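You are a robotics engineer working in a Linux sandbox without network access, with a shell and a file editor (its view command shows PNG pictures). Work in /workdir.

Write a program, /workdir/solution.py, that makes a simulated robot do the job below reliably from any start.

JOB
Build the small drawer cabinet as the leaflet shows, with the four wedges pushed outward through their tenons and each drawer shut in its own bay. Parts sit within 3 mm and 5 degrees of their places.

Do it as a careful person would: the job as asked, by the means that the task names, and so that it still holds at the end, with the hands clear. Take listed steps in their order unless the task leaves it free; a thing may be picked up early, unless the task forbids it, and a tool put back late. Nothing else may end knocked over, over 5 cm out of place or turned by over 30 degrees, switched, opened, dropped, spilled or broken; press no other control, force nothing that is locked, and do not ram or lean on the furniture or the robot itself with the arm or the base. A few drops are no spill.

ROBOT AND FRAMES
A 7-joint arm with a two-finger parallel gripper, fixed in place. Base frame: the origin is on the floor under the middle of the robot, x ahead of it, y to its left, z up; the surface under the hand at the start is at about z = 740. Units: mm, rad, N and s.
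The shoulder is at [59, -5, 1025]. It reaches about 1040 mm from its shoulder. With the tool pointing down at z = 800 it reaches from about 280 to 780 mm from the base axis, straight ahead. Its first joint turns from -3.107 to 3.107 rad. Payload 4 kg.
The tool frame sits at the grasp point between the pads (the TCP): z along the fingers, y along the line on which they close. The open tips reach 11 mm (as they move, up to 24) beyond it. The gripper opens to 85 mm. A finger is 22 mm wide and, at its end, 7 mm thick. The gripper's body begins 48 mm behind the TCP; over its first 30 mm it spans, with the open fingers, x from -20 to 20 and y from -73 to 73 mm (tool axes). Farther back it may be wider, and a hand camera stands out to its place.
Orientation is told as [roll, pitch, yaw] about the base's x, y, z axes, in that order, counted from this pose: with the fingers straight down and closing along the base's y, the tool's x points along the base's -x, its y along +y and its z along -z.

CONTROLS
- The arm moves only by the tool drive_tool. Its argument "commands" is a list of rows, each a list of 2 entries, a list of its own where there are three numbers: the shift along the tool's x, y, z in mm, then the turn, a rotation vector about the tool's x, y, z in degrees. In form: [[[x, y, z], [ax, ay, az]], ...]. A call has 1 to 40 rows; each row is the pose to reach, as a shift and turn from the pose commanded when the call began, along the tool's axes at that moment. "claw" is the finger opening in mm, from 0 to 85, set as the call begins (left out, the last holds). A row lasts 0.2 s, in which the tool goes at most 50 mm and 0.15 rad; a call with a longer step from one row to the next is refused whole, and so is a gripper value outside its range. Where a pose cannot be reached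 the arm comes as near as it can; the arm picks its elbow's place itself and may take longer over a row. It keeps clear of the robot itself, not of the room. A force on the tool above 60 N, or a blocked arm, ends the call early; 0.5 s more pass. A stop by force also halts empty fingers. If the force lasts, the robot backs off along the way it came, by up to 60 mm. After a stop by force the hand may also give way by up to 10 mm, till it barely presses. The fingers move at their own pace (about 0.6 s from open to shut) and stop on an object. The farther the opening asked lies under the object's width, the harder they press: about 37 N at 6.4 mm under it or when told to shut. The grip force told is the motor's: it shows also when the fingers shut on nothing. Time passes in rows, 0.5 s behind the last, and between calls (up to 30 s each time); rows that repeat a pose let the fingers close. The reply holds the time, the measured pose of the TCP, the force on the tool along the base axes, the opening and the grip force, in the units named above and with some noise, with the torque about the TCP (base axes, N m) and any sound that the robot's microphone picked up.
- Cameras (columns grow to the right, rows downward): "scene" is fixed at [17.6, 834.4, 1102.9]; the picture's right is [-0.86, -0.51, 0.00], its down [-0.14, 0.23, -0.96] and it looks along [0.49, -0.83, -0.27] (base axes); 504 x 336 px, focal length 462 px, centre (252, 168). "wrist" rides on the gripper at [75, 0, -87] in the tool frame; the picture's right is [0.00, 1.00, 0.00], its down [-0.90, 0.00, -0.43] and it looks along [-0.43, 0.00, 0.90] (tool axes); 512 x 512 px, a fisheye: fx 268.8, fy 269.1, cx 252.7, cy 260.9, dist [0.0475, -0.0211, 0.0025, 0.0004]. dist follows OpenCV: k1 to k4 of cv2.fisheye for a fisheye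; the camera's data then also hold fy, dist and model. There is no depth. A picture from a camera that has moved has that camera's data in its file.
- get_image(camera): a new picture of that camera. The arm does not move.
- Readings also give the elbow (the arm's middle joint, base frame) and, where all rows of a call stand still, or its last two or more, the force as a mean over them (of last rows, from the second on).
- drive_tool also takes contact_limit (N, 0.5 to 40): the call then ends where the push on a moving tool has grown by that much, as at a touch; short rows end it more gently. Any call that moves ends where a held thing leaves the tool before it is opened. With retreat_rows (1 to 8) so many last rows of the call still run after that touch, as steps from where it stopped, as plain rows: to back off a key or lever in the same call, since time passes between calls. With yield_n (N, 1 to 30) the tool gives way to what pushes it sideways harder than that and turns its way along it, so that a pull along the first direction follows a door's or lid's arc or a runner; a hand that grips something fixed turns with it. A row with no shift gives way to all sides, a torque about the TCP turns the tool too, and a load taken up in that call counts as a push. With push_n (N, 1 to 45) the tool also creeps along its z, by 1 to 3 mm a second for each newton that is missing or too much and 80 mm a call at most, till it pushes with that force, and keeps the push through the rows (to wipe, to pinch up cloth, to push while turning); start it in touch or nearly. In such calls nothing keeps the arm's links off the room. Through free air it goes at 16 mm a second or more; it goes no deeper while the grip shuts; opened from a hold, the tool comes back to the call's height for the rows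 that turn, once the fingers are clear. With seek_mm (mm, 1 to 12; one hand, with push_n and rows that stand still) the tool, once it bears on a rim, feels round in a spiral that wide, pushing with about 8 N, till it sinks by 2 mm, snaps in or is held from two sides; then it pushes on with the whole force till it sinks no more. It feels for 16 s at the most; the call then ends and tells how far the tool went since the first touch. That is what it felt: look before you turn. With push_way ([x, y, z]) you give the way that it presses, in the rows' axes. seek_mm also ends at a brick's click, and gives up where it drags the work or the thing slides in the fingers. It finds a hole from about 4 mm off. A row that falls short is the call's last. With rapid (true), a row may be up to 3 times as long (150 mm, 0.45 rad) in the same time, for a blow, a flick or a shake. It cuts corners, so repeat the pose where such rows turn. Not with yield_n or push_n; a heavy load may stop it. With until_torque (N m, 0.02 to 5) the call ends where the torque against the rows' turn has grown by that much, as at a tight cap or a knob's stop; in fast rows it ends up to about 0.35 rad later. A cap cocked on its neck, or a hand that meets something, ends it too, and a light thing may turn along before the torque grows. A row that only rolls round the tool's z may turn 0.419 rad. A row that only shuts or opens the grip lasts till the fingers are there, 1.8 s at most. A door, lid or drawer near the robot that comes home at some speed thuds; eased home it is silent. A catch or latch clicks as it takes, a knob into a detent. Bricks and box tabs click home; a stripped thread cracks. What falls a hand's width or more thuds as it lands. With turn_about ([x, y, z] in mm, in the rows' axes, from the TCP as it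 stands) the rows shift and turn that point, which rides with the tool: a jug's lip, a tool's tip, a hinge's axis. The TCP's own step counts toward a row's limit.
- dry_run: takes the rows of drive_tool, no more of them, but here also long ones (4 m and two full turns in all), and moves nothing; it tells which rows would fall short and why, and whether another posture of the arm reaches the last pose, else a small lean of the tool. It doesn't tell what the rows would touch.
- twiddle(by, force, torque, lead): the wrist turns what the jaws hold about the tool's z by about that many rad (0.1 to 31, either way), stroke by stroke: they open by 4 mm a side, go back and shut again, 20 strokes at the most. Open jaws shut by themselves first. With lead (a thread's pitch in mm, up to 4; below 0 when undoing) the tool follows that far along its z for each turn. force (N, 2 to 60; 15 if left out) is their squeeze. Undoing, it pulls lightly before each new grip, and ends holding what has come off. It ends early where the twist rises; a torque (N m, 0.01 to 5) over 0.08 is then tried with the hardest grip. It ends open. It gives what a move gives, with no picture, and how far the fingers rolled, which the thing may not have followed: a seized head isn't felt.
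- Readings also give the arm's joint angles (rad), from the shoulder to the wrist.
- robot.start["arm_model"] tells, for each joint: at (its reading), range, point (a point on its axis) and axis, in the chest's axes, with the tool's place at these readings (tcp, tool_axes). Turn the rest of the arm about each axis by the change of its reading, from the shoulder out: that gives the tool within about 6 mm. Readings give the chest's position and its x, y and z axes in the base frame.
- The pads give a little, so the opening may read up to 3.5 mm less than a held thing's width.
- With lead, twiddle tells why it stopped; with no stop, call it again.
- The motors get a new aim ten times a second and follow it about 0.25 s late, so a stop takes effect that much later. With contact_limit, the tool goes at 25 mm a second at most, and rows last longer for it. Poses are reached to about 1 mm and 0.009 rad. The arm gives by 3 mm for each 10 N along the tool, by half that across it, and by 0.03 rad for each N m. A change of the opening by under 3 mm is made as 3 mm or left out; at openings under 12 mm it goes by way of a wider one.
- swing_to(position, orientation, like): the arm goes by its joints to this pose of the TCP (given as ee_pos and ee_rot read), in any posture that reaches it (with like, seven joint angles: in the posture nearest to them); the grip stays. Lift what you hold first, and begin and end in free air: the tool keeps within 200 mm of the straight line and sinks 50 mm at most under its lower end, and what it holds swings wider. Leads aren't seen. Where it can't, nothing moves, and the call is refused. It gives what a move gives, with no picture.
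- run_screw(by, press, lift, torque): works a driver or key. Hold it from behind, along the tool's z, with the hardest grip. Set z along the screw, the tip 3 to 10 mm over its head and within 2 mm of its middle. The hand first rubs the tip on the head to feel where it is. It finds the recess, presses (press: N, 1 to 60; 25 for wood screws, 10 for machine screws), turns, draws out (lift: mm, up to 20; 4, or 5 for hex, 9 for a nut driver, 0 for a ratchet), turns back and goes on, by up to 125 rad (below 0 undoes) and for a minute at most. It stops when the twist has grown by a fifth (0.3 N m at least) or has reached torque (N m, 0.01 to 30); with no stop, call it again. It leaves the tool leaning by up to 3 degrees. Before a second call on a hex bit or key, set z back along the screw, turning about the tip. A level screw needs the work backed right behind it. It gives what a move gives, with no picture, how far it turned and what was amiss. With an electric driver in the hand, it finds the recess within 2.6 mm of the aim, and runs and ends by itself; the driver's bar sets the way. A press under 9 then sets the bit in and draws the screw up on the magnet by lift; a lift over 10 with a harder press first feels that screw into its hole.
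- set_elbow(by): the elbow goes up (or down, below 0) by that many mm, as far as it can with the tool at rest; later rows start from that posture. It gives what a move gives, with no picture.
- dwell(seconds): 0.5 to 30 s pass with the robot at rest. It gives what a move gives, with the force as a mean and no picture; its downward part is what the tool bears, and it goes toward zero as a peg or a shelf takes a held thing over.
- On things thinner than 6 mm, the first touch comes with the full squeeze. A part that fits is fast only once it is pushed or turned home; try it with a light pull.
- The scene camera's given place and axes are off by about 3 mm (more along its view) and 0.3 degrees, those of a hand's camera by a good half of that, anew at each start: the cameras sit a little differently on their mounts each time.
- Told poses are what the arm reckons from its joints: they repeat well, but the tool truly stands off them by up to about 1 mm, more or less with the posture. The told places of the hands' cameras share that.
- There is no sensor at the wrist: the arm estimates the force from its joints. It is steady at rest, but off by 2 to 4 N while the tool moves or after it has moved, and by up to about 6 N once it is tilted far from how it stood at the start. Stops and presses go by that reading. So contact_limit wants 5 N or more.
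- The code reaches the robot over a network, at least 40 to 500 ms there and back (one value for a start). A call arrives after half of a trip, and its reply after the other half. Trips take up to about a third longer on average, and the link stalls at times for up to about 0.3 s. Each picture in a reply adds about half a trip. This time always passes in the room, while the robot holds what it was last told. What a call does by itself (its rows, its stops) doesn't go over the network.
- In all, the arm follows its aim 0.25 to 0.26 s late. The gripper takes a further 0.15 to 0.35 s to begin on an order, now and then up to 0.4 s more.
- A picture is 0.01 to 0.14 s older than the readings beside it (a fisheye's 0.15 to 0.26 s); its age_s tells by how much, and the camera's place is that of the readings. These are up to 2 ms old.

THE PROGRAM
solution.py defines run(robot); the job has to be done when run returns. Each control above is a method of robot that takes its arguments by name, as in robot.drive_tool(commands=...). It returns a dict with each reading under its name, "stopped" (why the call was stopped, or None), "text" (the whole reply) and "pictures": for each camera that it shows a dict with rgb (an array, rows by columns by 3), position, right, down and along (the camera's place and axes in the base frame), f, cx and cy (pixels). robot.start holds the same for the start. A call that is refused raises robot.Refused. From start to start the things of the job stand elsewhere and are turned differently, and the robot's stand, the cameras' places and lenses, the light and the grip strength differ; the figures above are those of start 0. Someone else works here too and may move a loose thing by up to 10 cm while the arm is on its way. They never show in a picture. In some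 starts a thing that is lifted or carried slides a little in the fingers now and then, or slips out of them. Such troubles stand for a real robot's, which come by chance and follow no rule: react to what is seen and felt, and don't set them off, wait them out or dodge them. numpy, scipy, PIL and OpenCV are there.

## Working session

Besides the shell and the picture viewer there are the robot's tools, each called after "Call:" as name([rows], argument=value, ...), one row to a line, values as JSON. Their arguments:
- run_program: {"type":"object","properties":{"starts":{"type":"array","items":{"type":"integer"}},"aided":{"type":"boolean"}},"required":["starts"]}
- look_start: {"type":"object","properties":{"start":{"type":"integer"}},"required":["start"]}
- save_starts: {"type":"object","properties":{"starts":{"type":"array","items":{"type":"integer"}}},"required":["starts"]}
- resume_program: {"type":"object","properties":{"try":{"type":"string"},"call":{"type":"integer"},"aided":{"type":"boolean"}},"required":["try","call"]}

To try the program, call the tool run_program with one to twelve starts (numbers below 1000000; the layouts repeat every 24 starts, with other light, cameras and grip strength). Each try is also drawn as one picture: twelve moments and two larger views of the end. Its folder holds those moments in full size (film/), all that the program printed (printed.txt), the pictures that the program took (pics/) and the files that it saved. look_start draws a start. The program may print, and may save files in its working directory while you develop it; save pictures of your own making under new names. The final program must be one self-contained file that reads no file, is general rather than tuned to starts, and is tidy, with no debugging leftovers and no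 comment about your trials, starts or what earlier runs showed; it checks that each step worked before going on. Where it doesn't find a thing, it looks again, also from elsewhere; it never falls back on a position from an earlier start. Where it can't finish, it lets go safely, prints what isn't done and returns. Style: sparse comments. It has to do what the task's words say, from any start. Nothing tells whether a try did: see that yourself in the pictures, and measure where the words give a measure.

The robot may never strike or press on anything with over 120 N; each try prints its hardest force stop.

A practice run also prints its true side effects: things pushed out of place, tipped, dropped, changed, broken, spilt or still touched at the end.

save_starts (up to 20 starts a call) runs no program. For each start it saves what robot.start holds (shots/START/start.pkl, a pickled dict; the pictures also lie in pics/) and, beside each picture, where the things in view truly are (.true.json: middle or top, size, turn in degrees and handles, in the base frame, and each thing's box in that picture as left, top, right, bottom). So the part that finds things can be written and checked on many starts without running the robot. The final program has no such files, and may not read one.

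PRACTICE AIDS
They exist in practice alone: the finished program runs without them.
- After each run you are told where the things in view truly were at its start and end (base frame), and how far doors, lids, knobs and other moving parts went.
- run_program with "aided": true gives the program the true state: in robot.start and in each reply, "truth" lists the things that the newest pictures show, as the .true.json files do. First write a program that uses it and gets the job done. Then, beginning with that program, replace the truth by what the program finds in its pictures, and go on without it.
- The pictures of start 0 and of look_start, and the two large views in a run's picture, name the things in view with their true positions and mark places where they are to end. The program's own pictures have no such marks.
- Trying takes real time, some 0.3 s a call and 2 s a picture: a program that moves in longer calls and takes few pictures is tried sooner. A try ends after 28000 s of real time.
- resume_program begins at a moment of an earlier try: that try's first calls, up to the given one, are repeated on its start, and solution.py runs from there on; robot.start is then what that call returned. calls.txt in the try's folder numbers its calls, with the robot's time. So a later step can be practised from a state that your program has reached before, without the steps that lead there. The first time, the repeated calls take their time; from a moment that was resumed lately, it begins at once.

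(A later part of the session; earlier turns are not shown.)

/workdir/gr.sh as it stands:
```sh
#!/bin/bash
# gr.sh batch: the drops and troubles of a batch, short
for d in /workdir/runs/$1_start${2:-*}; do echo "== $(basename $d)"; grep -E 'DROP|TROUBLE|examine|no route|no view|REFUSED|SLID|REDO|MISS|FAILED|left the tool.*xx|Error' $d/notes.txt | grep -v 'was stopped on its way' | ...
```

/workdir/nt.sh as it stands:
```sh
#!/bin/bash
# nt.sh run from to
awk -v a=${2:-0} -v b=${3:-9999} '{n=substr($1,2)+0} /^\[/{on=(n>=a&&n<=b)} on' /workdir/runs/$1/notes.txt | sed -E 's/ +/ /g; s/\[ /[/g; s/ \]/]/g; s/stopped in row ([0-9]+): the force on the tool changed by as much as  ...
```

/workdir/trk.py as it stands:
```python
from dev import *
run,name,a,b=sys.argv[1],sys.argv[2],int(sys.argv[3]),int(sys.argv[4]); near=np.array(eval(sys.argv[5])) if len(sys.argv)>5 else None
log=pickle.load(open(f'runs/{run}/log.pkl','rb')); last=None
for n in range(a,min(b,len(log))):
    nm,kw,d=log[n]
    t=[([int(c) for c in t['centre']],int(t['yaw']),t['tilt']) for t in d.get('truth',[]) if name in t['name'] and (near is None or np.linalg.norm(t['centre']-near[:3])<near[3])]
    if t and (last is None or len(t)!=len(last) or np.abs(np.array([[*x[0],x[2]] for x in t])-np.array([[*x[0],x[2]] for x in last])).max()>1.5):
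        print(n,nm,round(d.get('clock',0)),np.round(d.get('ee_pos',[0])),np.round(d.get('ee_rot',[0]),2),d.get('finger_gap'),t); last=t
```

Call:
run_program(starts=[2,10,11,12,13,14,17,19,21,23], aided=true)

```text
start 2: the program ran to its end; ended at 1337 s after 562 calls; force stops 0; side effects: none; picture: runs/032_start2/film.png
truly, at the start (base frame, mm): cabinet plinth middle [532.0, 277.0, 752.0], turned -45.0 degrees; left cabinet side middle [277.0, 605.0, 850.0], turned -45.0 degrees; right cabinet side middle [313.0, 570.0, 850.0], turned -45.0 degrees; white back panel middle [620.0, 366.0, 822.0], turned -45.0 degrees; brown divider middle [349.0, 533.0, 775.0], turned -45.0 degrees; brown divider middle [380.0, 502.0, 775.0], turned -45.0 degrees; brown divider middle [412.0, 471.0, 775.0], turned -45.0 degrees; brown divider middle [443.0, 440.0, 775.0], turned -45.0 degrees; lipped shelf middle [711.0, -64.0, 751.0], turned 127.0 degrees; lipped shelf middle [723.0, 97.0, 751.0], turned -45.0 degrees; crested top board middle [859.0, 125.0, 769.0], turned -45.0 degrees; dark wedge middle [575.0, 348.0, 748.0], turned 139.0 degrees; dark wedge middle [614.0, 67.0, 748.0], turned -20.0 degrees; dark wedge middle [428.0, 225.0, 748.0], turned -27.0 degrees; dark wedge middle [507.0, 120.0, 748.0], turned -35.0 degrees; blue drawer middle [166.0, 554.0, 760.0], turned -148.0 degrees
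truly, at the end (base frame, mm): cabinet plinth middle [531.0, 278.0, 752.0], turned -25.0 degrees; left cabinet side middle [435.0, 323.0, 851.0], turned -25.0 degrees; right cabinet side middle [626.0, 233.0, 850.0], turned -25.0 degrees; crested top board middle [530.0, 278.0, 945.0], turned -25.0 degrees; dark wedge middle [446.0, 339.0, 936.0], turned 155.0 degrees; dark wedge middle [614.0, 216.0, 936.0], turned -25.0 degrees; dark wedge middle [429.0, 303.0, 936.0], turned 155.0 degrees; dark wedge middle [632.0, 252.0, 936.0], turned -25.0 degrees; blue drawer middle [463.0, 296.0, 784.0], turned -25.0 degrees; red drawer middle [525.0, 267.0, 784.0], turned -25.0 degrees; yellow drawer middle [589.0, 237.0, 784.0], turned -25.0 degrees

start 10: the program ran to its end; ended at 977 s after 473 calls; force stops 0; side effects: none; picture: runs/032_start10/film.png
truly, at the start (base frame, mm): cabinet plinth middle [601.0, 216.0, 752.0], turned -42.0 degrees; left cabinet side middle [348.0, 535.0, 850.0], turned -45.0 degrees; right cabinet side middle [383.0, 499.0, 850.0], turned -45.0 degrees; white back panel middle [691.0, 295.0, 822.0], turned -45.0 degrees; brown divider middle [420.0, 463.0, 775.0], turned -45.0 degrees; brown divider middle [451.0, 431.0, 775.0], turned -45.0 degrees; brown divider middle [482.0, 400.0, 775.0], turned -45.0 degrees; brown divider middle [513.0, 369.0, 775.0], turned -45.0 degrees; lipped shelf middle [730.0, -60.0, 751.0], turned -45.0 degrees; lipped shelf middle [802.0, 3.0, 751.0], turned -46.0 degrees; crested top board middle [945.0, 45.0, 769.0], turned -48.0 degrees; dark wedge middle [540.0, 130.0, 748.0], turned 165.0 degrees; dark wedge middle [549.0, 45.0, 748.0], turned -36.0 degrees; dark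 wedge middle [773.0, 144.0, 748.0], turned -41.0 degrees; dark wedge middle [441.0, 164.0, 748.0], turned 56.0 degrees; blue drawer middle [221.0, 450.0, 760.0], turned -34.0 degrees
truly, at the end (base frame, mm): cabinet plinth middle [601.0, 216.0, 752.0], turned -42.0 degrees; left cabinet side middle [523.0, 287.0, 850.0], turned -42.0 degrees; right cabinet side middle [680.0, 146.0, 850.0], turned -42.0 degrees; brown divider middle [600.0, 215.0, 891.0], turned -42.0 degrees; brown divider middle [599.0, 215.0, 836.0], turned 138.0 degrees; lipped shelf middle [598.0, 212.0, 872.0], turned -42.0 degrees; lipped shelf middle [597.0, 212.0, 817.0], turned -42.0 degrees; crested top board middle [602.0, 217.0, 945.0], turned -42.0 degrees; dark wedge middle [512.0, 271.0, 936.0], turned 138.0 degrees; dark wedge middle [540.0, 299.0, 936.0], turned 138.0 degrees; dark wedge middle [662.0, 136.0, 936.0], turned -42.0 degrees; dark wedge middle [690.0, 164.0, 936.0], turned -42.0 degrees; blue drawer middle [541.0, 254.0, 784.0], turned -42.0 degrees; red drawer middle [593.0, 208.0, 784.0], turned -42.0 degrees; yellow drawer middle [645.0, 161.0, 784.0], turned -42.0 degrees

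start 11: the program ran to its end; ended at 1088 s after 513 calls; force stops 0; side effects: none; picture: runs/032_start11/film.png
truly, at the start (base frame, mm): cabinet plinth middle [571.0, 267.0, 752.0], turned -46.0 degrees; left cabinet side middle [312.0, 570.0, 850.0], turned -45.0 degrees; right cabinet side middle [348.0, 535.0, 850.0], turned -45.0 degrees; white back panel middle [655.0, 330.0, 822.0], turned -45.0 degrees; brown divider middle [385.0, 498.0, 775.0], turned -45.0 degrees; brown divider middle [416.0, 467.0, 775.0], turned -45.0 degrees; brown divider middle [447.0, 436.0, 775.0], turned -45.0 degrees; brown divider middle [478.0, 405.0, 775.0], turned -45.0 degrees; lipped shelf middle [701.0, -39.0, 751.0], turned -37.0 degrees; lipped shelf middle [782.0, 59.0, 751.0], turned -46.0 degrees; crested top board middle [935.0, 105.0, 769.0], turned 137.0 degrees; dark wedge middle [329.0, 404.0, 748.0], turned -156.0 degrees; dark wedge middle [611.0, 85.0, 748.0], turned -175.0 degrees; dark wedge middle [498.0, 186.0, 748.0], turned 47.0 degrees; blue drawer middle [185.0, 510.0, 760.0], turned -38.0 degrees; red drawer middle [564.0, 524.0, 760.0], turned -24.0 degrees
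truly, at the end (base frame, mm): cabinet plinth middle [589.0, 249.0, 752.0], turned -35.0 degrees; left cabinet side middle [503.0, 310.0, 851.0], turned -35.0 degrees; right cabinet side middle [674.0, 189.0, 851.0], turned -35.0 degrees; brown divider middle [587.0, 248.0, 891.0], turned -35.0 degrees; brown divider middle [588.0, 247.0, 836.0], turned -35.0 degrees; lipped shelf middle [585.0, 245.0, 873.0], turned -35.0 degrees; lipped shelf middle [586.0, 244.0, 818.0], turned -35.0 degrees; crested top board middle [589.0, 250.0, 945.0], turned 145.0 degrees; dark wedge middle [516.0, 325.0, 936.0], turned 145.0 degrees; dark wedge middle [683.0, 208.0, 936.0], turned -35.0 degrees; dark wedge middle [494.0, 292.0, 936.0], turned 145.0 degrees; dark wedge middle [660.0, 175.0, 936.0], turned -35.0 degrees; blue drawer middle [525.0, 279.0, 784.0], turned -35.0 degrees; red drawer middle [581.0, 240.0, 784.0], turned -35.0 degrees; yellow drawer middle [638.0, 200.0, 784.0], turned -35.0 degrees

start 12: the program ran to its end; ended at 1736 s after 876 calls; force stops 0; side effects: none; picture: runs/032_start12/film.png
truly, at the start (base frame, mm): cabinet plinth middle [488.0, 223.0, 752.0], turned -42.0 degrees; left cabinet side middle [242.0, 570.0, 850.0], turned -45.0 degrees; right cabinet side middle [277.0, 535.0, 850.0], turned -45.0 degrees; white back panel middle [585.0, 330.0, 822.0], turned -45.0 degrees; brown divider middle [314.0, 498.0, 775.0], turned -45.0 degrees; brown divider middle [345.0, 467.0, 775.0], turned -45.0 degrees; brown divider middle [376.0, 436.0, 775.0], turned -45.0 degrees; brown divider middle [407.0, 405.0, 775.0], turned -45.0 degrees; lipped shelf middle [635.0, -46.0, 751.0], turned -52.0 degrees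; lipped shelf middle [732.0, 29.0, 751.0], turned -42.0 degrees; crested top board middle [775.0, 167.0, 769.0], turned -48.0 degrees; dark wedge middle [574.0, 590.0, 748.0], turned 169.0 degrees; dark wedge middle [423.0, 148.0, 748.0], turned -59.0 degrees; dark wedge middle [511.0, 56.0, 748.0], turned -140.0 degrees; blue drawer middle [285.0, 713.0, 760.0], turned 147.0 degrees; red drawer middle [210.0, 398.0, 760.0], turned 71.0 degrees
truly, at the end (base frame, mm): cabinet plinth middle [487.0, 223.0, 752.0], turned -15.0 degrees; left cabinet side middle [379.0, 251.0, 851.0], turned -15.0 degrees; right cabinet side middle [589.0, 195.0, 851.0], turned -15.0 degrees; white back panel middle [496.0, 259.0, 840.0], turned -15.0 degrees; brown divider middle [486.0, 221.0, 889.0], turned -15.0 degrees; lipped shelf middle [486.0, 216.0, 817.0], turned -15.0 degrees; lipped shelf middle [485.0, 216.0, 871.0], turned -15.0 degrees; crested top board middle [772.0, 167.0, 769.0], turned -48.0 degrees; dark wedge middle [574.0, 590.0, 748.0], turned 169.0 degrees; dark wedge middle [478.0, 94.0, 748.0], turned -165.0 degrees; dark wedge middle [511.0, 56.0, 748.0], turned -140.0 degrees; dark wedge middle [646.0, 412.0, 748.0], turned -13.0 degrees; blue drawer middle [285.0, 713.0, 760.0], turned 147.0 degrees; red drawer middle [210.0, 398.0, 760.0], turned 71.0 degrees; yellow drawer middle [290.0, 265.0, 760.0], turned 43.0 degrees
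Stopped: the top does not go in. Not done: top, wedge, wedge, wedge, wedge, blue drawer, red drawer, yellow drawer

start 13: the program ran to its end; ended at 883 s after 296 calls; force stops 0; side effects: none; picture: runs/032_start13/film.png
truly, at the start (base frame, mm): cabinet plinth middle [518.0, 311.0, 752.0], turned -51.0 degrees; left cabinet side middle [242.0, 641.0, 850.0], turned -45.0 degrees; right cabinet side middle [277.0, 605.0, 850.0], turned -45.0 degrees; white back panel middle [585.0, 401.0, 822.0], turned -45.0 degrees; brown divider middle [314.0, 569.0, 775.0], turned -45.0 degrees; brown divider middle [345.0, 537.0, 775.0], turned -45.0 degrees; brown divider middle [376.0, 506.0, 775.0], turned -45.0 degrees; brown divider middle [407.0, 475.0, 775.0], turned -45.0 degrees; lipped shelf middle [634.0, 45.0, 751.0], turned -43.0 degrees; lipped shelf middle [701.0, 123.0, 751.0], turned -45.0 degrees; crested top board middle [802.0, 186.0, 769.0], turned -47.0 degrees; dark wedge middle [339.0, 340.0, 748.0], turned -95.0 degrees; dark wedge middle [287.0, 373.0, 748.0], turned 104.0 degrees; dark wedge middle [425.0, 243.0, 748.0], turned 142.0 degrees; blue drawer middle [251.0, 452.0, 760.0], turned 135.0 degrees; red drawer middle [101.0, 631.0, 760.0], turned 126.0 degrees
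truly, at the end (base frame, mm): cabinet plinth middle [499.0, 276.0, 752.0], turned -45.0 degrees; left cabinet side middle [420.0, 355.0, 851.0], turned -45.0 degrees; right cabinet side middle [689.0, 117.0, 746.0], turned 20.0 degrees; white back panel middle [525.0, 302.0, 840.0], turned -45.0 degrees; brown divider middle [476.0, 291.0, 873.0], turned -48.0 degrees; brown divider middle [490.0, 278.0, 835.0], turned -46.0 degrees; brown divider middle [472.0, 298.0, 781.0], turned -45.0 degrees; brown divider middle [522.0, 250.0, 781.0], turned -45.0 degrees; lipped shelf middle [488.0, 275.0, 871.0], turned -46.0 degrees; lipped shelf middle [493.0, 271.0, 817.0], turned -46.0 degrees; crested top board middle [803.0, 187.0, 769.0], turned -47.0 degrees; dark wedge middle [339.0, 340.0, 748.0], turned -95.0 degrees; dark wedge middle [287.0, 373.0, 748.0], turned 104.0 degrees; dark wedge middle [425.0, 243.0, 748.0], turned 142.0 degrees; dark wedge middle [473.0, 180.0, 748.0], turned 160.0 degrees; blue drawer middle [251.0, 452.0, 760.0], turned 135.0 degrees
Stopped: the cabinet is not where it was. Not done: top, wedge, wedge, wedge, wedge, blue drawer, red drawer, yellow drawer

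start 14: the program ran to its end; ended at 1023 s after 490 calls; force stops 0; side effects: none; picture: runs/032_start14/film.png
truly, at the start (base frame, mm): cabinet plinth middle [565.0, 257.0, 752.0], turned -47.0 degrees; left cabinet side middle [312.0, 570.0, 850.0], turned -45.0 degrees; right cabinet side middle [348.0, 535.0, 850.0], turned -45.0 degrees; white back panel middle [655.0, 330.0, 822.0], turned -45.0 degrees; brown divider middle [385.0, 498.0, 775.0], turned -45.0 degrees; brown divider middle [416.0, 467.0, 775.0], turned -45.0 degrees; brown divider middle [447.0, 436.0, 775.0], turned -45.0 degrees; brown divider middle [478.0, 405.0, 775.0], turned -45.0 degrees; lipped shelf middle [714.0, -28.0, 751.0], turned -44.0 degrees; lipped shelf middle [808.0, 18.0, 751.0], turned -46.0 degrees; crested top board middle [886.0, 115.0, 769.0], turned -42.0 degrees; dark wedge middle [407.0, 238.0, 748.0], turned -168.0 degrees; dark wedge middle [274.0, 366.0, 748.0], turned 157.0 degrees; dark wedge middle [521.0, 100.0, 748.0], turned -120.0 degrees; dark wedge middle [677.0, 142.0, 748.0], turned -123.0 degrees; blue drawer middle [184.0, 511.0, 760.0], turned 124.0 degrees
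truly, at the end (base frame, mm): cabinet plinth middle [583.0, 240.0, 752.0], turned -25.0 degrees; left cabinet side middle [488.0, 285.0, 850.0], turned -25.0 degrees; right cabinet side middle [678.0, 196.0, 851.0], turned -25.0 degrees; lipped shelf middle [581.0, 236.0, 818.0], turned -25.0 degrees; lipped shelf middle [580.0, 235.0, 873.0], turned -25.0 degrees; crested top board middle [583.0, 241.0, 945.0], turned -25.0 degrees; dark wedge middle [667.0, 179.0, 936.0], turned -25.0 degrees; dark wedge middle [482.0, 266.0, 936.0], turned 155.0 degrees; dark wedge middle [683.0, 215.0, 936.0], turned -25.0 degrees; dark wedge middle [498.0, 302.0, 936.0], turned 155.0 degrees; blue drawer middle [515.0, 259.0, 784.0], turned -25.0 degrees; red drawer middle [578.0, 230.0, 784.0], turned -25.0 degrees; yellow drawer middle [640.0, 201.0, 784.0], turned -25.0 degrees

start 17: the program ran to its end; ended at 1211 s after 521 calls; force stops 0; side effects: none; picture: runs/032_start17/film.png
truly, at the start (base frame, mm): cabinet plinth middle [533.0, 254.0, 752.0], turned -43.0 degrees; left cabinet side middle [277.0, 605.0, 850.0], turned -45.0 degrees; right cabinet side middle [312.0, 570.0, 850.0], turned -45.0 degrees; white back panel middle [620.0, 366.0, 822.0], turned -45.0 degrees; brown divider middle [349.0, 533.0, 775.0], turned -45.0 degrees; brown divider middle [380.0, 502.0, 775.0], turned -45.0 degrees; brown divider middle [411.0, 471.0, 775.0], turned -45.0 degrees; brown divider middle [443.0, 440.0, 775.0], turned -45.0 degrees; lipped shelf middle [640.0, 8.0, 751.0], turned -49.0 degrees; lipped shelf middle [755.0, 62.0, 751.0], turned -37.0 degrees; crested top board middle [828.0, 208.0, 769.0], turned -38.0 degrees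; dark wedge middle [358.0, 277.0, 748.0], turned 43.0 degrees; dark wedge middle [344.0, 348.0, 748.0], turned -150.0 degrees; dark wedge middle [405.0, 210.0, 748.0], turned 122.0 degrees; blue drawer middle [206.0, 636.0, 760.0], turned -3.0 degrees; red drawer middle [271.0, 410.0, 760.0], turned 117.0 degrees
truly, at the end (base frame, mm): cabinet plinth middle [515.0, 273.0, 752.0], turned -14.0 degrees; left cabinet side middle [413.0, 300.0, 850.0], turned -14.0 degrees; right cabinet side middle [617.0, 247.0, 850.0], turned -14.0 degrees; lipped shelf middle [514.0, 269.0, 817.0], turned -14.0 degrees; lipped shelf middle [514.0, 267.0, 872.0], turned -14.0 degrees; crested top board middle [515.0, 274.0, 945.0], turned -14.0 degrees; dark wedge middle [421.0, 319.0, 936.0], turned 166.0 degrees; dark wedge middle [619.0, 268.0, 936.0], turned -15.0 degrees; dark wedge middle [411.0, 279.0, 936.0], turned 166.0 degrees; dark wedge middle [608.0, 229.0, 936.0], turned -14.0 degrees; blue drawer middle [445.0, 279.0, 784.0], turned -14.0 degrees; red drawer middle [512.0, 261.0, 784.0], turned -14.0 degrees; yellow drawer middle [579.0, 245.0, 784.0], turned -14.0 degrees

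start 19: the program ran to its end; ended at 1225 s after 490 calls; force stops 0; side effects: none; picture: runs/032_start19/film.png
truly, at the start (base frame, mm): cabinet plinth middle [568.0, 342.0, 752.0], turned -31.0 degrees; left cabinet side middle [312.0, 641.0, 850.0], turned -45.0 degrees; right cabinet side middle [348.0, 605.0, 850.0], turned -45.0 degrees; white back panel middle [655.0, 401.0, 822.0], turned -45.0 degrees; brown divider middle [385.0, 569.0, 775.0], turned -45.0 degrees; brown divider middle [416.0, 537.0, 775.0], turned -45.0 degrees; brown divider middle [447.0, 506.0, 775.0], turned -45.0 degrees; brown divider middle [478.0, 475.0, 775.0], turned -45.0 degrees; lipped shelf middle [711.0, 18.0, 751.0], turned -47.0 degrees; lipped shelf middle [782.0, 117.0, 751.0], turned -48.0 degrees; crested top board middle [896.0, 172.0, 769.0], turned -44.0 degrees; dark wedge middle [400.0, 321.0, 748.0], turned 91.0 degrees; dark wedge middle [467.0, 262.0, 748.0], turned -27.0 degrees; dark wedge middle [512.0, 216.0, 748.0], turned 4.0 degrees; dark wedge middle [548.0, 163.0, 748.0], turned -65.0 degrees; blue drawer middle [728.0, 606.0, 760.0], turned 111.0 degrees
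truly, at the end (base frame, mm): cabinet plinth middle [590.0, 292.0, 752.0], turned -25.0 degrees; left cabinet side middle [494.0, 336.0, 851.0], turned -25.0 degrees; right cabinet side middle [685.0, 248.0, 850.0], turned -24.0 degrees; lipped shelf middle [587.0, 287.0, 873.0], turned -24.0 degrees; lipped shelf middle [587.0, 287.0, 818.0], turned -25.0 degrees; crested top board middle [590.0, 292.0, 945.0], turned -24.0 degrees; dark wedge middle [505.0, 353.0, 936.0], turned 155.0 degrees; dark wedge middle [489.0, 316.0, 936.0], turned 155.0 degrees; dark wedge middle [674.0, 231.0, 936.0], turned -25.0 degrees; dark wedge middle [691.0, 268.0, 936.0], turned -25.0 degrees; blue drawer middle [522.0, 310.0, 784.0], turned -25.0 degrees; red drawer middle [585.0, 281.0, 784.0], turned -24.0 degrees; yellow drawer middle [647.0, 253.0, 784.0], turned -25.0 degrees

start 21: the program ran to its end; ended at 1095 s after 522 calls; force stops 0; side effects: none; picture: runs/032_start21/film.png
truly, at the start (base frame, mm): cabinet plinth middle [638.0, 242.0, 752.0], turned -45.0 degrees; left cabinet side middle [383.0, 570.0, 850.0], turned -45.0 degrees; right cabinet side middle [419.0, 535.0, 850.0], turned -45.0 degrees; white back panel middle [726.0, 330.0, 822.0], turned -45.0 degrees; brown divider middle [455.0, 498.0, 775.0], turned -45.0 degrees; brown divider middle [486.0, 467.0, 775.0], turned -45.0 degrees; brown divider middle [518.0, 436.0, 775.0], turned -45.0 degrees; brown divider middle [549.0, 404.0, 775.0], turned -45.0 degrees; lipped shelf middle [762.0, -39.0, 751.0], turned 127.0 degrees; lipped shelf middle [834.0, 65.0, 751.0], turned -49.0 degrees; crested top board middle [957.0, 110.0, 769.0], turned -45.0 degrees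; dark wedge middle [748.0, 470.0, 748.0], turned 179.0 degrees; dark wedge middle [585.0, 170.0, 748.0], turned 153.0 degrees; dark wedge middle [703.0, 293.0, 748.0], turned -48.0 degrees; dark wedge middle [612.0, 88.0, 748.0], turned 167.0 degrees; blue drawer middle [275.0, 505.0, 760.0], turned 87.0 degrees
truly, at the end (base frame, mm): cabinet plinth middle [638.0, 242.0, 752.0], turned -45.0 degrees; left cabinet side middle [563.0, 315.0, 851.0], turned -45.0 degrees; right cabinet side middle [713.0, 167.0, 851.0], turned -45.0 degrees; brown divider middle [636.0, 239.0, 891.0], turned -45.0 degrees; brown divider middle [636.0, 238.0, 836.0], turned 135.0 degrees; lipped shelf middle [633.0, 236.0, 873.0], turned -45.0 degrees; lipped shelf middle [633.0, 237.0, 818.0], turned -45.0 degrees; crested top board middle [638.0, 241.0, 945.0], turned -45.0 degrees; dark wedge middle [551.0, 299.0, 936.0], turned 135.0 degrees; dark wedge middle [696.0, 154.0, 936.0], turned -45.0 degrees; dark wedge middle [580.0, 327.0, 936.0], turned 135.0 degrees; dark wedge middle [724.0, 183.0, 936.0], turned -45.0 degrees; blue drawer middle [580.0, 281.0, 784.0], turned -45.0 degrees; red drawer middle [629.0, 233.0, 784.0], turned -45.0 degrees; yellow drawer middle [679.0, 183.0, 784.0], turned -45.0 degrees

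start 23: the program ran to its end; ended at 1103 s after 514 calls; force stops 0; side effects: none; picture: runs/032_start23/film.png
truly, at the start (base frame, mm): cabinet plinth middle [572.0, 241.0, 752.0], turned 138.0 degrees; left cabinet side middle [348.0, 605.0, 850.0], turned -45.0 degrees; right cabinet side middle [383.0, 570.0, 850.0], turned -45.0 degrees; white back panel middle [691.0, 366.0, 822.0], turned -45.0 degrees; brown divider middle [420.0, 533.0, 775.0], turned -45.0 degrees; brown divider middle [451.0, 502.0, 775.0], turned -45.0 degrees; brown divider middle [482.0, 471.0, 775.0], turned -45.0 degrees; brown divider middle [513.0, 440.0, 775.0], turned -45.0 degrees; lipped shelf middle [739.0, 19.0, 751.0], turned -45.0 degrees; lipped shelf middle [807.0, 87.0, 751.0], turned -45.0 degrees; crested top board middle [943.0, 138.0, 769.0], turned 142.0 degrees; dark wedge middle [406.0, 260.0, 748.0], turned -159.0 degrees; dark wedge middle [364.0, 445.0, 748.0], turned -16.0 degrees; dark wedge middle [650.0, 311.0, 748.0], turned -2.0 degrees; dark wedge middle [738.0, 231.0, 748.0], turned 83.0 degrees; blue drawer middle [432.0, 731.0, 760.0], turned 68.0 degrees
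truly, at the end (base frame, mm): cabinet plinth middle [572.0, 242.0, 752.0], turned -15.0 degrees; left cabinet side middle [471.0, 270.0, 850.0], turned -15.0 degrees; right cabinet side middle [674.0, 215.0, 851.0], turned -15.0 degrees; lipped shelf middle [571.0, 238.0, 818.0], turned -15.0 degrees; lipped shelf middle [571.0, 237.0, 873.0], turned -15.0 degrees; crested top board middle [572.0, 243.0, 945.0], turned 165.0 degrees; dark wedge middle [468.0, 250.0, 936.0], turned 165.0 degrees; dark wedge middle [664.0, 197.0, 936.0], turned -18.0 degrees; dark wedge middle [677.0, 235.0, 936.0], turned -15.0 degrees; dark wedge middle [479.0, 289.0, 936.0], turned 165.0 degrees; blue drawer middle [503.0, 249.0, 784.0], turned -15.0 degrees; red drawer middle [569.0, 231.0, 784.0], turned -15.0 degrees; yellow drawer middle [636.0, 213.0, 784.0], turned -15.0 degrees
```

```bash
cd /workdir; W=110 ./gr.sh 032 | grep -v examine | head -80; grep -c "left the tool" runs/032_*/notes.txt | tr '\n' ' '; ./r fin.py runs/032_start{2,10,11,14,17,19,21,23} | cut -c1-200
```

```text
== 032_start10
[288 606] MISS False
== 032_start11
[361 757] no route [625.96 49.75 813.4 180 -12 -45.02] [0.47 1.24 0.26 0.51 -0.28 1.2 0.19]
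== 032_start12
[205 463] MISS False
[255 575] MISS True
[311 665] TROUBLE the top does not go in 
[333 722] MISS True
[389 811] TROUBLE the top does not go in 
[412 870] MISS True
[469 963] TROUBLE the top does not go in 
[493 1027] MISS True
[550 1118] TROUBLE the top does not go in 
[574 1179] MISS True
[631 1269] TROUBLE the top does not go in 
[653 1327] MISS True
[710 1417] TROUBLE the top does not go in 
[733 1475] MISS True
[790 1565] TROUBLE the top does not go in 
[813 1622] MISS True
[869 1711] TROUBLE the top does not go in 
[869 1711] FAILED the top does not go in
== 032_start13
[80 177] TROUBLE the back has moved 
[207 450] MISS False
[264 571] MISS True
[266 576] no route [472.43 222.63 1010.56 -179.96 -37.54 -22.65] [1.4 0.32 0.76 1.83 0.37 0.83 -1.31]
[270 590] MISS False
[272 599] TROUBLE the cabinet is not where it was 
[295 848] FAILED the cabinet is not where it was
== 032_start14
== 032_start17
[29 81] TROUBLE the plinth has moved 
[63 189] no route [312.61 569.03 981.4 179.68 -0.2 134.34] [1.02 0.6 -0.53 1.64 -2.4 -0.85 1.87]
[419 967] MISS False
== 032_start19
== 032_start2
[139 317] TROUBLE the bottom divider hangs too low in the fingers 
[437 970] no route [412.86 191.08 803 180 24 -115.04] [1.68 1.17 0.46 0.77 2.99 -1.57 -2.4 ]
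[439 988] REFUSED it found no way there; nothing moved
[443 999] TROUBLE the arm finds no way 
[455 1068] no route [174.57 536.46 816.31 180 32 -45.2 ] [1.47 0.72 0.21 1.58 2.95 -0.86 -2.4 ]
== 032_start21
[296 629] TROUBLE something has been moved 
== 032_start23
[326 695] MISS True
runs/032_start10/notes.txt:0 runs/032_start11/notes.txt:0 runs/032_start12/notes.txt:0 runs/032_start13/notes.txt:0 runs/032_start14/notes.txt:0 runs/032_start17/notes.txt:0 runs/032_start19/notes.txt:0 runs/032_start2/notes.txt:0 runs/032_start21/notes.txt:0 runs/032_start23/notes.txt:0 032_start2 17 wedge:2,-1,1 wedge:-2,-1,1 wedge:0,-1,1 wedge:-2,-0,1 | unseen [15, 16]
032_start10 17 back:-0,2,0 top:0,1,1 wedge:-2,1,1 wedge:-2,1,1 blue dra:-1,1,0 | unseen [15, 16]
032_start11 17 wedge:-2,0,1 wedge:-1,1,1 red draw:-1,1,0 | unseen [16]
032_start14 17 back:-0,1,0 lower sh:-0,2,0 upper di:0,2,0 wedge:-2,0,1 wedge:-2,1,1 blue dra:-1,1,0 | unseen [15, 16]
032_start17 17 left sid:-1,2,-0 back:1,1,0 lower sh:-0,2,-0 lower di:-1,1,0 upper di:0,2,0 wedge:1,0,1 wedge:-1,2,1 wedge:-1,1,1 blue dra:-0,2,0 | unseen [16]
032_start19 17 back:-1,1,0 wedge:1,1,1 wedge:-2,-1,1 wedge:-1,-1,1 | unseen [15, 16]
032_start21 17 left sid:0,-1,0 lower di:1,-2,0 upper sh:1,-2,0 wedge:2,-1,1 wedge:2,-1,1 wedge:-1,-1,1 | unseen [15, 16]
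032_start23 17 back:1,2,0 lower sh:0,2,0 wedge:2,0,1 wedge:-1,1,1 wedge:-2,1,1 blue dra:1,2,0 | unseen [15, 16]
```

```bash
cd /workdir && ls runs | tail -12 && ./r trk.py 032_start12 side 0 300 | head -80
```

```text
030_start9
031_start4
032_start10
032_start11
032_start12
032_start13
032_start14
032_start17
032_start19
032_start2
032_start21
032_start23
0 start 0 [ 536.   88. 1002.] [0. 0. 0.] 85.0 [([242, 570, 850], -45, 0), ([277, 535, 850], -45, 0)]
65 drive_tool 168 [277. 533. 997.] [ 0.    0.   -0.78] 65.9 [([242, 570, 850], -45, 0), ([276, 534, 911], -45, 0)]
66 drive_tool 173 [590. 195. 971.] [ 0.   -0.   -0.26] 65.9 [([242, 570, 850], -45, 0), ([589, 195, 885], -15, 0)]
68 drive_tool 175 [590. 195. 956.] [ 0.   -0.   -0.26] 65.9 [([242, 570, 850], -45, 0), ([589, 195, 870], -15, 0)]
71 drive_tool 180 [589. 195. 937.] [ 0.   -0.   -0.26] 65.9 [([242, 570, 850], -45, 0), ([589, 195, 851], -15, 0)]
83 drive_tool 207 [242. 569. 996.] [0.   0.   2.35] 65.9 [([242, 569, 910], -45, 0), ([589, 195, 850], -15, 0)]
84 drive_tool 211 [387. 249. 971.] [-0.    0.    2.88] 65.9 [([386, 249, 884], -15, 0), ([589, 195, 850], -15, 0)]
86 drive_tool 213 [387. 248. 956.] [-0.    0.    2.88] 65.9 [([387, 249, 870], -15, 0), ([589, 195, 850], -15, 0)]
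89 drive_tool 218 [387. 249. 937.] [ 0.   -0.    2.88] 65.9 [([386, 250, 851], -15, 0), ([589, 195, 850], -15, 0)]
111 drive_tool 267 [468. 266. 885.] [ 0.   -0.26 -0.26] 5.9 [([380, 251, 851], -15, 4), ([589, 195, 850], -15, 0)]
170 drive_tool 391 [465. 184. 841.] [0.   0.   2.88] 5.9 [([378, 251, 851], -15, 4), ([589, 196, 851], -15, 0)]
```

```bash
cd /workdir && ./r trk.py 032_start13 side 0 300 | head -80
```

```text
0 start 0 [ 293.  355. 1012.] [0. 0. 0.] 85.2 [([242, 641, 850], -45, 0), ([277, 605, 850], -45, 0)]
44 drive_tool 92 [279. 605. 997.] [-0.    0.01 -0.78] 66.0 [([242, 641, 850], -45, 0), ([277, 606, 911], -45, 0)]
45 drive_tool 98 [616. 268. 970.] [-0.   -0.   -0.44] 66.0 [([242, 641, 850], -45, 0), ([615, 268, 885], -25, 1)]
47 drive_tool 100 [616. 267. 955.] [ 0.   -0.   -0.44] 66.0 [([242, 641, 850], -45, 0), ([615, 267, 869], -25, 0)]
50 drive_tool 104 [616. 267. 937.] [ 0.   -0.   -0.44] 66.0 [([242, 641, 850], -45, 0), ([614, 268, 851], -25, 0)]
64 drive_tool 146 [245. 639. 998.] [ 0.   -0.17  2.35] 66.0 [([243, 641, 910], -45, 0), ([615, 268, 850], -25, 0)]
65 drive_tool 150 [427. 354. 973.] [-0.   -0.17  2.7 ] 66.0 [([425, 355, 885], -25, 0), ([615, 268, 850], -25, 0)]
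67 drive_tool 152 [428. 355. 958.] [-0.   -0.17  2.7 ] 66.0 [([425, 356, 870], -25, 0), ([615, 268, 850], -25, 0)]
70 drive_tool 157 [428. 355. 939.] [-0.   -0.18  2.7 ] 66.0 [([425, 356, 851], -25, 0), ([615, 268, 850], -25, 0)]
205 drive_tool 450 [467. 219. 897.] [0.  0.  2.7] 6.0 [([425, 356, 851], -23, 0), ([619, 275, 850], -23, 0)]
264 drive_tool 573 [ 518.  318. 1000.] [-0.    0.56  2.74] 12.0 [([425, 356, 851], -23, 0), ([619, 275, 869], -23, 1)]
265 drive_tool 576 [ 477.  221. 1015.] [-0.01  0.56  2.74] 12.0 [([417, 349, 854], -45, 5), ([582, 186, 884], -22, 5)]
266 drive_tool 584 [ 449.  207. 1193.] [0.   0.19 2.74] 12.0 [([420, 355, 851], -45, 4), ([689, 117, 746], 20, 90)]
```

```bash
cd /workdir && W=200 ./nt.sh 032_start12 100 116; echo ------; W=200 ./nt.sh 032_start13 196 212; echo; W=200 ./nt.sh 032_start13 250 268
```

```text
[101 246] gripped back gap 5.9 off [0.6 0.63 0.07 0.17 0.21 -0.24] F [1.2 -0.2 0.2]
[104 248] held back 0.71 0.67 88 [0.62 -0.05 -0 0.01 -0 0.03] [-0 0.04 0 0.05 -0 0.03] err [0.5 -1.6 -0.9] 0 t0 nominal err [0.1 -1.1 -0.9] 0 t0
[106 251] held back 0.5 0.49 88 [0.66 0.22 -0 0.12 0 -0.] [-0 0.33 0 0.16 0 0.] err [0.9 -0.9 -0.6] 0 t0 nominal err [0.2 -0.8 -0.6] 0 t0
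[106 251] cabinet 0.72 0.71 505 [0.04 -0.36 -0.16 -0.11] [0.05 -0.4 -0.14] err [-0.5 -1.2 -0.2] 0 t0
[108 253] held back 0.61 0.56 84 [0.72 -0.09 -0 -0.02 0 0.05] [-0 0.08 0 0.04 -0 0.04] err [0.8 -0.9 -0.1] 0 t2 nominal err [0.1 -0.7 -0.1] 0 t2
[108 253] cabinet 0.82 0.82 385 [-0.21 -0.4 -0.08 -0.08] [-0.22 -0.41 -0.09] err [-0.8 -1.2 -0.1] 0 t0
[108 253] foot 0 -7.0 14.8 19.5 0.0 0.24 -2.0 0.24
[109 255] ready back [-0.83 -0.07 0.55 -0.09 -0.01 0.02] F [0.6 -0.2 -1.3]
[111 259] held back 0.62 0.59 80 [0.73 -0.07 -0 0.01 -0 0.05] [-0 0.18 0 0.11 -0 0.03] err [0.5 -0.8 -0.4] 0 t0 nominal err [-0.2 -0.6 -0.4] 0 t0
[111 259] cabinet 0.74 0.74 471 [-0.66 -0.36 0.05 0.01] [-0.69 -0.37 0.02] err [-1.2 -1 0.] 0 t0
[111 259] pushed True F [0.4 0.8 -1.4] missing [0.04 0.37 0.98] lean [0.06 0.19 0.] err [0.5 -0.8 -0.4] 0 t0
[113 267] held back 0.62 0.62 24 [-0 -0 0 0 0 0.] [-0 -0 0 0 0 0.] err [0.6 -0.3 -0.9] 0 t0 nominal err [0.6 -0.3 -0.9] 0 t0
[113 267] cabinet 0.33 0.33 201 [0.08 -0.3 -0.07 -0.06] [0.04 -0.45 -0.15] err [-0.4 -1.2 -0.1] 0 t0
[113 267] pushed True F [1.5 -0.1 0.8] missing [0.7 0.15 -0.87] lean [-0.66 0.02 -0.16] err [0.6 -0.3 -0.9] 0 t0
------
[196 432] follow shelf 0.79 157 [0.48 -0.18 0 0 0 -0.03] err [0.8 -1 0.5] -1 t0
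[198 436] gripped shelf gap 5.5 off [0.76 -0.01 0.05 0.17 0 -0.07] F [2.8 0.4 2.5]
[200 440] elbow 31 1 [0.44 0.88 0.71 1.49 -0.64 1.01 -0.32] [0.15 0.79 0.18 1.48 -0.17 0.89 -0.67] [0.67 0.48 0.15 0.17 0 0.04]
[202 443] held shelf 0.8 0.8 137 [-0.8 0.07 -0.81 -0.03 0.23 -0.02] [-0.86 0.08 -1 -0.01 -0.01 -0.03] err [1.2 -1 -0.6] -0 t0 nominal err [1.9 -1.4 0.2] -0 t0
[202 443] cabinet 0.62 0.62 286 [0.75 0.26 -0.28 0.16] [0.77 0.19 0.37] err [2.6 -0.1 -0.3] 0 t0
[204 445] held shelf 0.81 0.81 137 [-0.79 0.06 -0.82 -0.03 0.24 -0.03] [-0.85 0.07 -1 -0.02 0.02 -0.03] err [1 -0.4 -1.] -0 t0 nominal err [1.6 -0.8 -0.2] -0 t0
[204 445] cabinet 0.64 0.65 219 [0.47 0.65 -0.27 0.15] [0.49 0.97 0.41] err [2.5 0.4 -0.3] 0 t0
[205 447] ready upper shelf [0.48 -0.18 0.19 -0.03 -0.01 0.21] F [-0.5 -0.4 -1.4]
[207 450] held shelf 0.75 0.76 141 [-0.45 -0.23 -0.82 -0.01 0.4 -0.5] [-0.49 -0.22 -0.97 0.01 0.27 -0.5] err [0.8 -1 -0.8] -0 t0 nominal err [1.2 -0.9 0.1] 0 t0
[207 450] cabinet 0.34 0.66 180 [-0.73 0.29 0.15 0.02] [-1.43 7.88 2.77] err [-1.7 -2.4 0.1] -2 t0
[207 450] pushed True F [-0.6 -1.1 -1.1] missing [-0.92 -0.52 -0.01] lean [0.09 -0.11 -0.02] err [0.8 -1 -0.8] -0 t0
[207 450] MISS False
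[211 464] overlook 0.61 513 [1.24 4.2 1.7] err [1.7 0.3 0.] -0 t0
[212 469] elbow 145 20 [-0.9 0.93 -1.55 2.17 1.08 0.51 -0.08] [-0.65 0.44 -0.87 2.18 -0.77 0.37 1.71] [-0.37 0.24 -0.18 0.04 0.17 -0.16]

[250 546] follow top 0.93 219 [0.21 -0.8 0 0 0 -0.02] err [1.3 -0.4 0.] 0 t0
[250 546] == top [797.66 191.61 782.72 -0.81 0.52] 28 0
[252 548] follow top 0.95 140 [-0.26 0.39 0 0 0 0.04] err [1.4 0.1 0.] 0 t0
[254 553] gripped top gap 12.0 off [-0.3 0.44 -0.16 -0.03 -0.21 -0.15] F [-0.7 -0.2 0.9]
[257 562] held top 0.85 0.85 142 [0.06 0.03 -0.57 0.01 -0.22 0.] [-0.02 0.02 -1 0.01 -0.53 0.01] err [1.6 -0.6 -0.8] 0 t0 nominal err [1.6 -0.7 -0.3] 0 t0
[257 562] cabinet 0.63 0.65 263 [2.41 0.27 0.15 -0.16] [2.54 0.66 -0.37] err [3.1 -0.3 0.2] 0 t0
[259 565] held top 0.93 0.93 142 [0.05 0.06 -0.51 0 -0.21 -0.] [-0.04 0.07 -0.78 0 -0.44 -0.01] err [1.5 -0.6 -1.] 0 t0 nominal err [1.5 -0.7 -0.5] 0 t0
[259 565] cabinet 0.0 0.0 0 [0 0 0 0.] [0 0 0.] err [0.7 0.4 0.] 0 t0
[260 567] ready top [0.01 0.44 0.11 0.23 -0 0.11] F [0.1 -0.6 -0.3]
[262 569] held top 0.2 0.92 142 [-0.29 -0 -1.38 -0.01 0.64 0.07] [-1.82 -0.11 -0.46 -0.03 4.27 -0.01] err [0.9 0.4 -2.] 0 t5 nominal err [0.9 0.4 -0.6] 0 t5
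[262 569] cabinet 0.0 0.0 0 [0 0 0 0.] [0 0 0.] err [0.7 0.4 0.] 0 t0
[262 569] pushed True F [0.8 0.4 6.1] missing [1.08 -0.14 -1.6] lean [0.07 0.18 0.] err [1.2 0.2 -1.1] 0 t5
[263 571] stop touch row 4 off 25.0 2.2 [1.7 -0.2 -3.1] [1.31 0.58 0.67 1.55 0.21 0.89 -1.27]
[264 571] held top 0.4 0.92 122 [-0.18 0.06 0.35 0.02 0.82 -0.03] [-1.45 0.04 2.63 -0 3.27 0.02] err [0.6 -0.1 -3.5] 0 t6 nominal err [0.4 -0 -3.9] 0 t6
[264 571] cabinet 0.0 0.0 0 [0 0 0 0.] [0 0 0.] err [0.7 0.4 0.] 0 t0
[264 571] pushed False F [1.7 -0.2 -3.1] missing [-0.32 0.51 -26.69] lean [0.04 0.23 -0.01] err [0.7 -0.1 -1.3] 0 t6
[264 571] MISS True
[266 576] no route [472.43 222.63 1010.56 -179.96 -37.54 -22.65] [1.4 0.32 0.76 1.83 0.37 0.83 -1.31]
```

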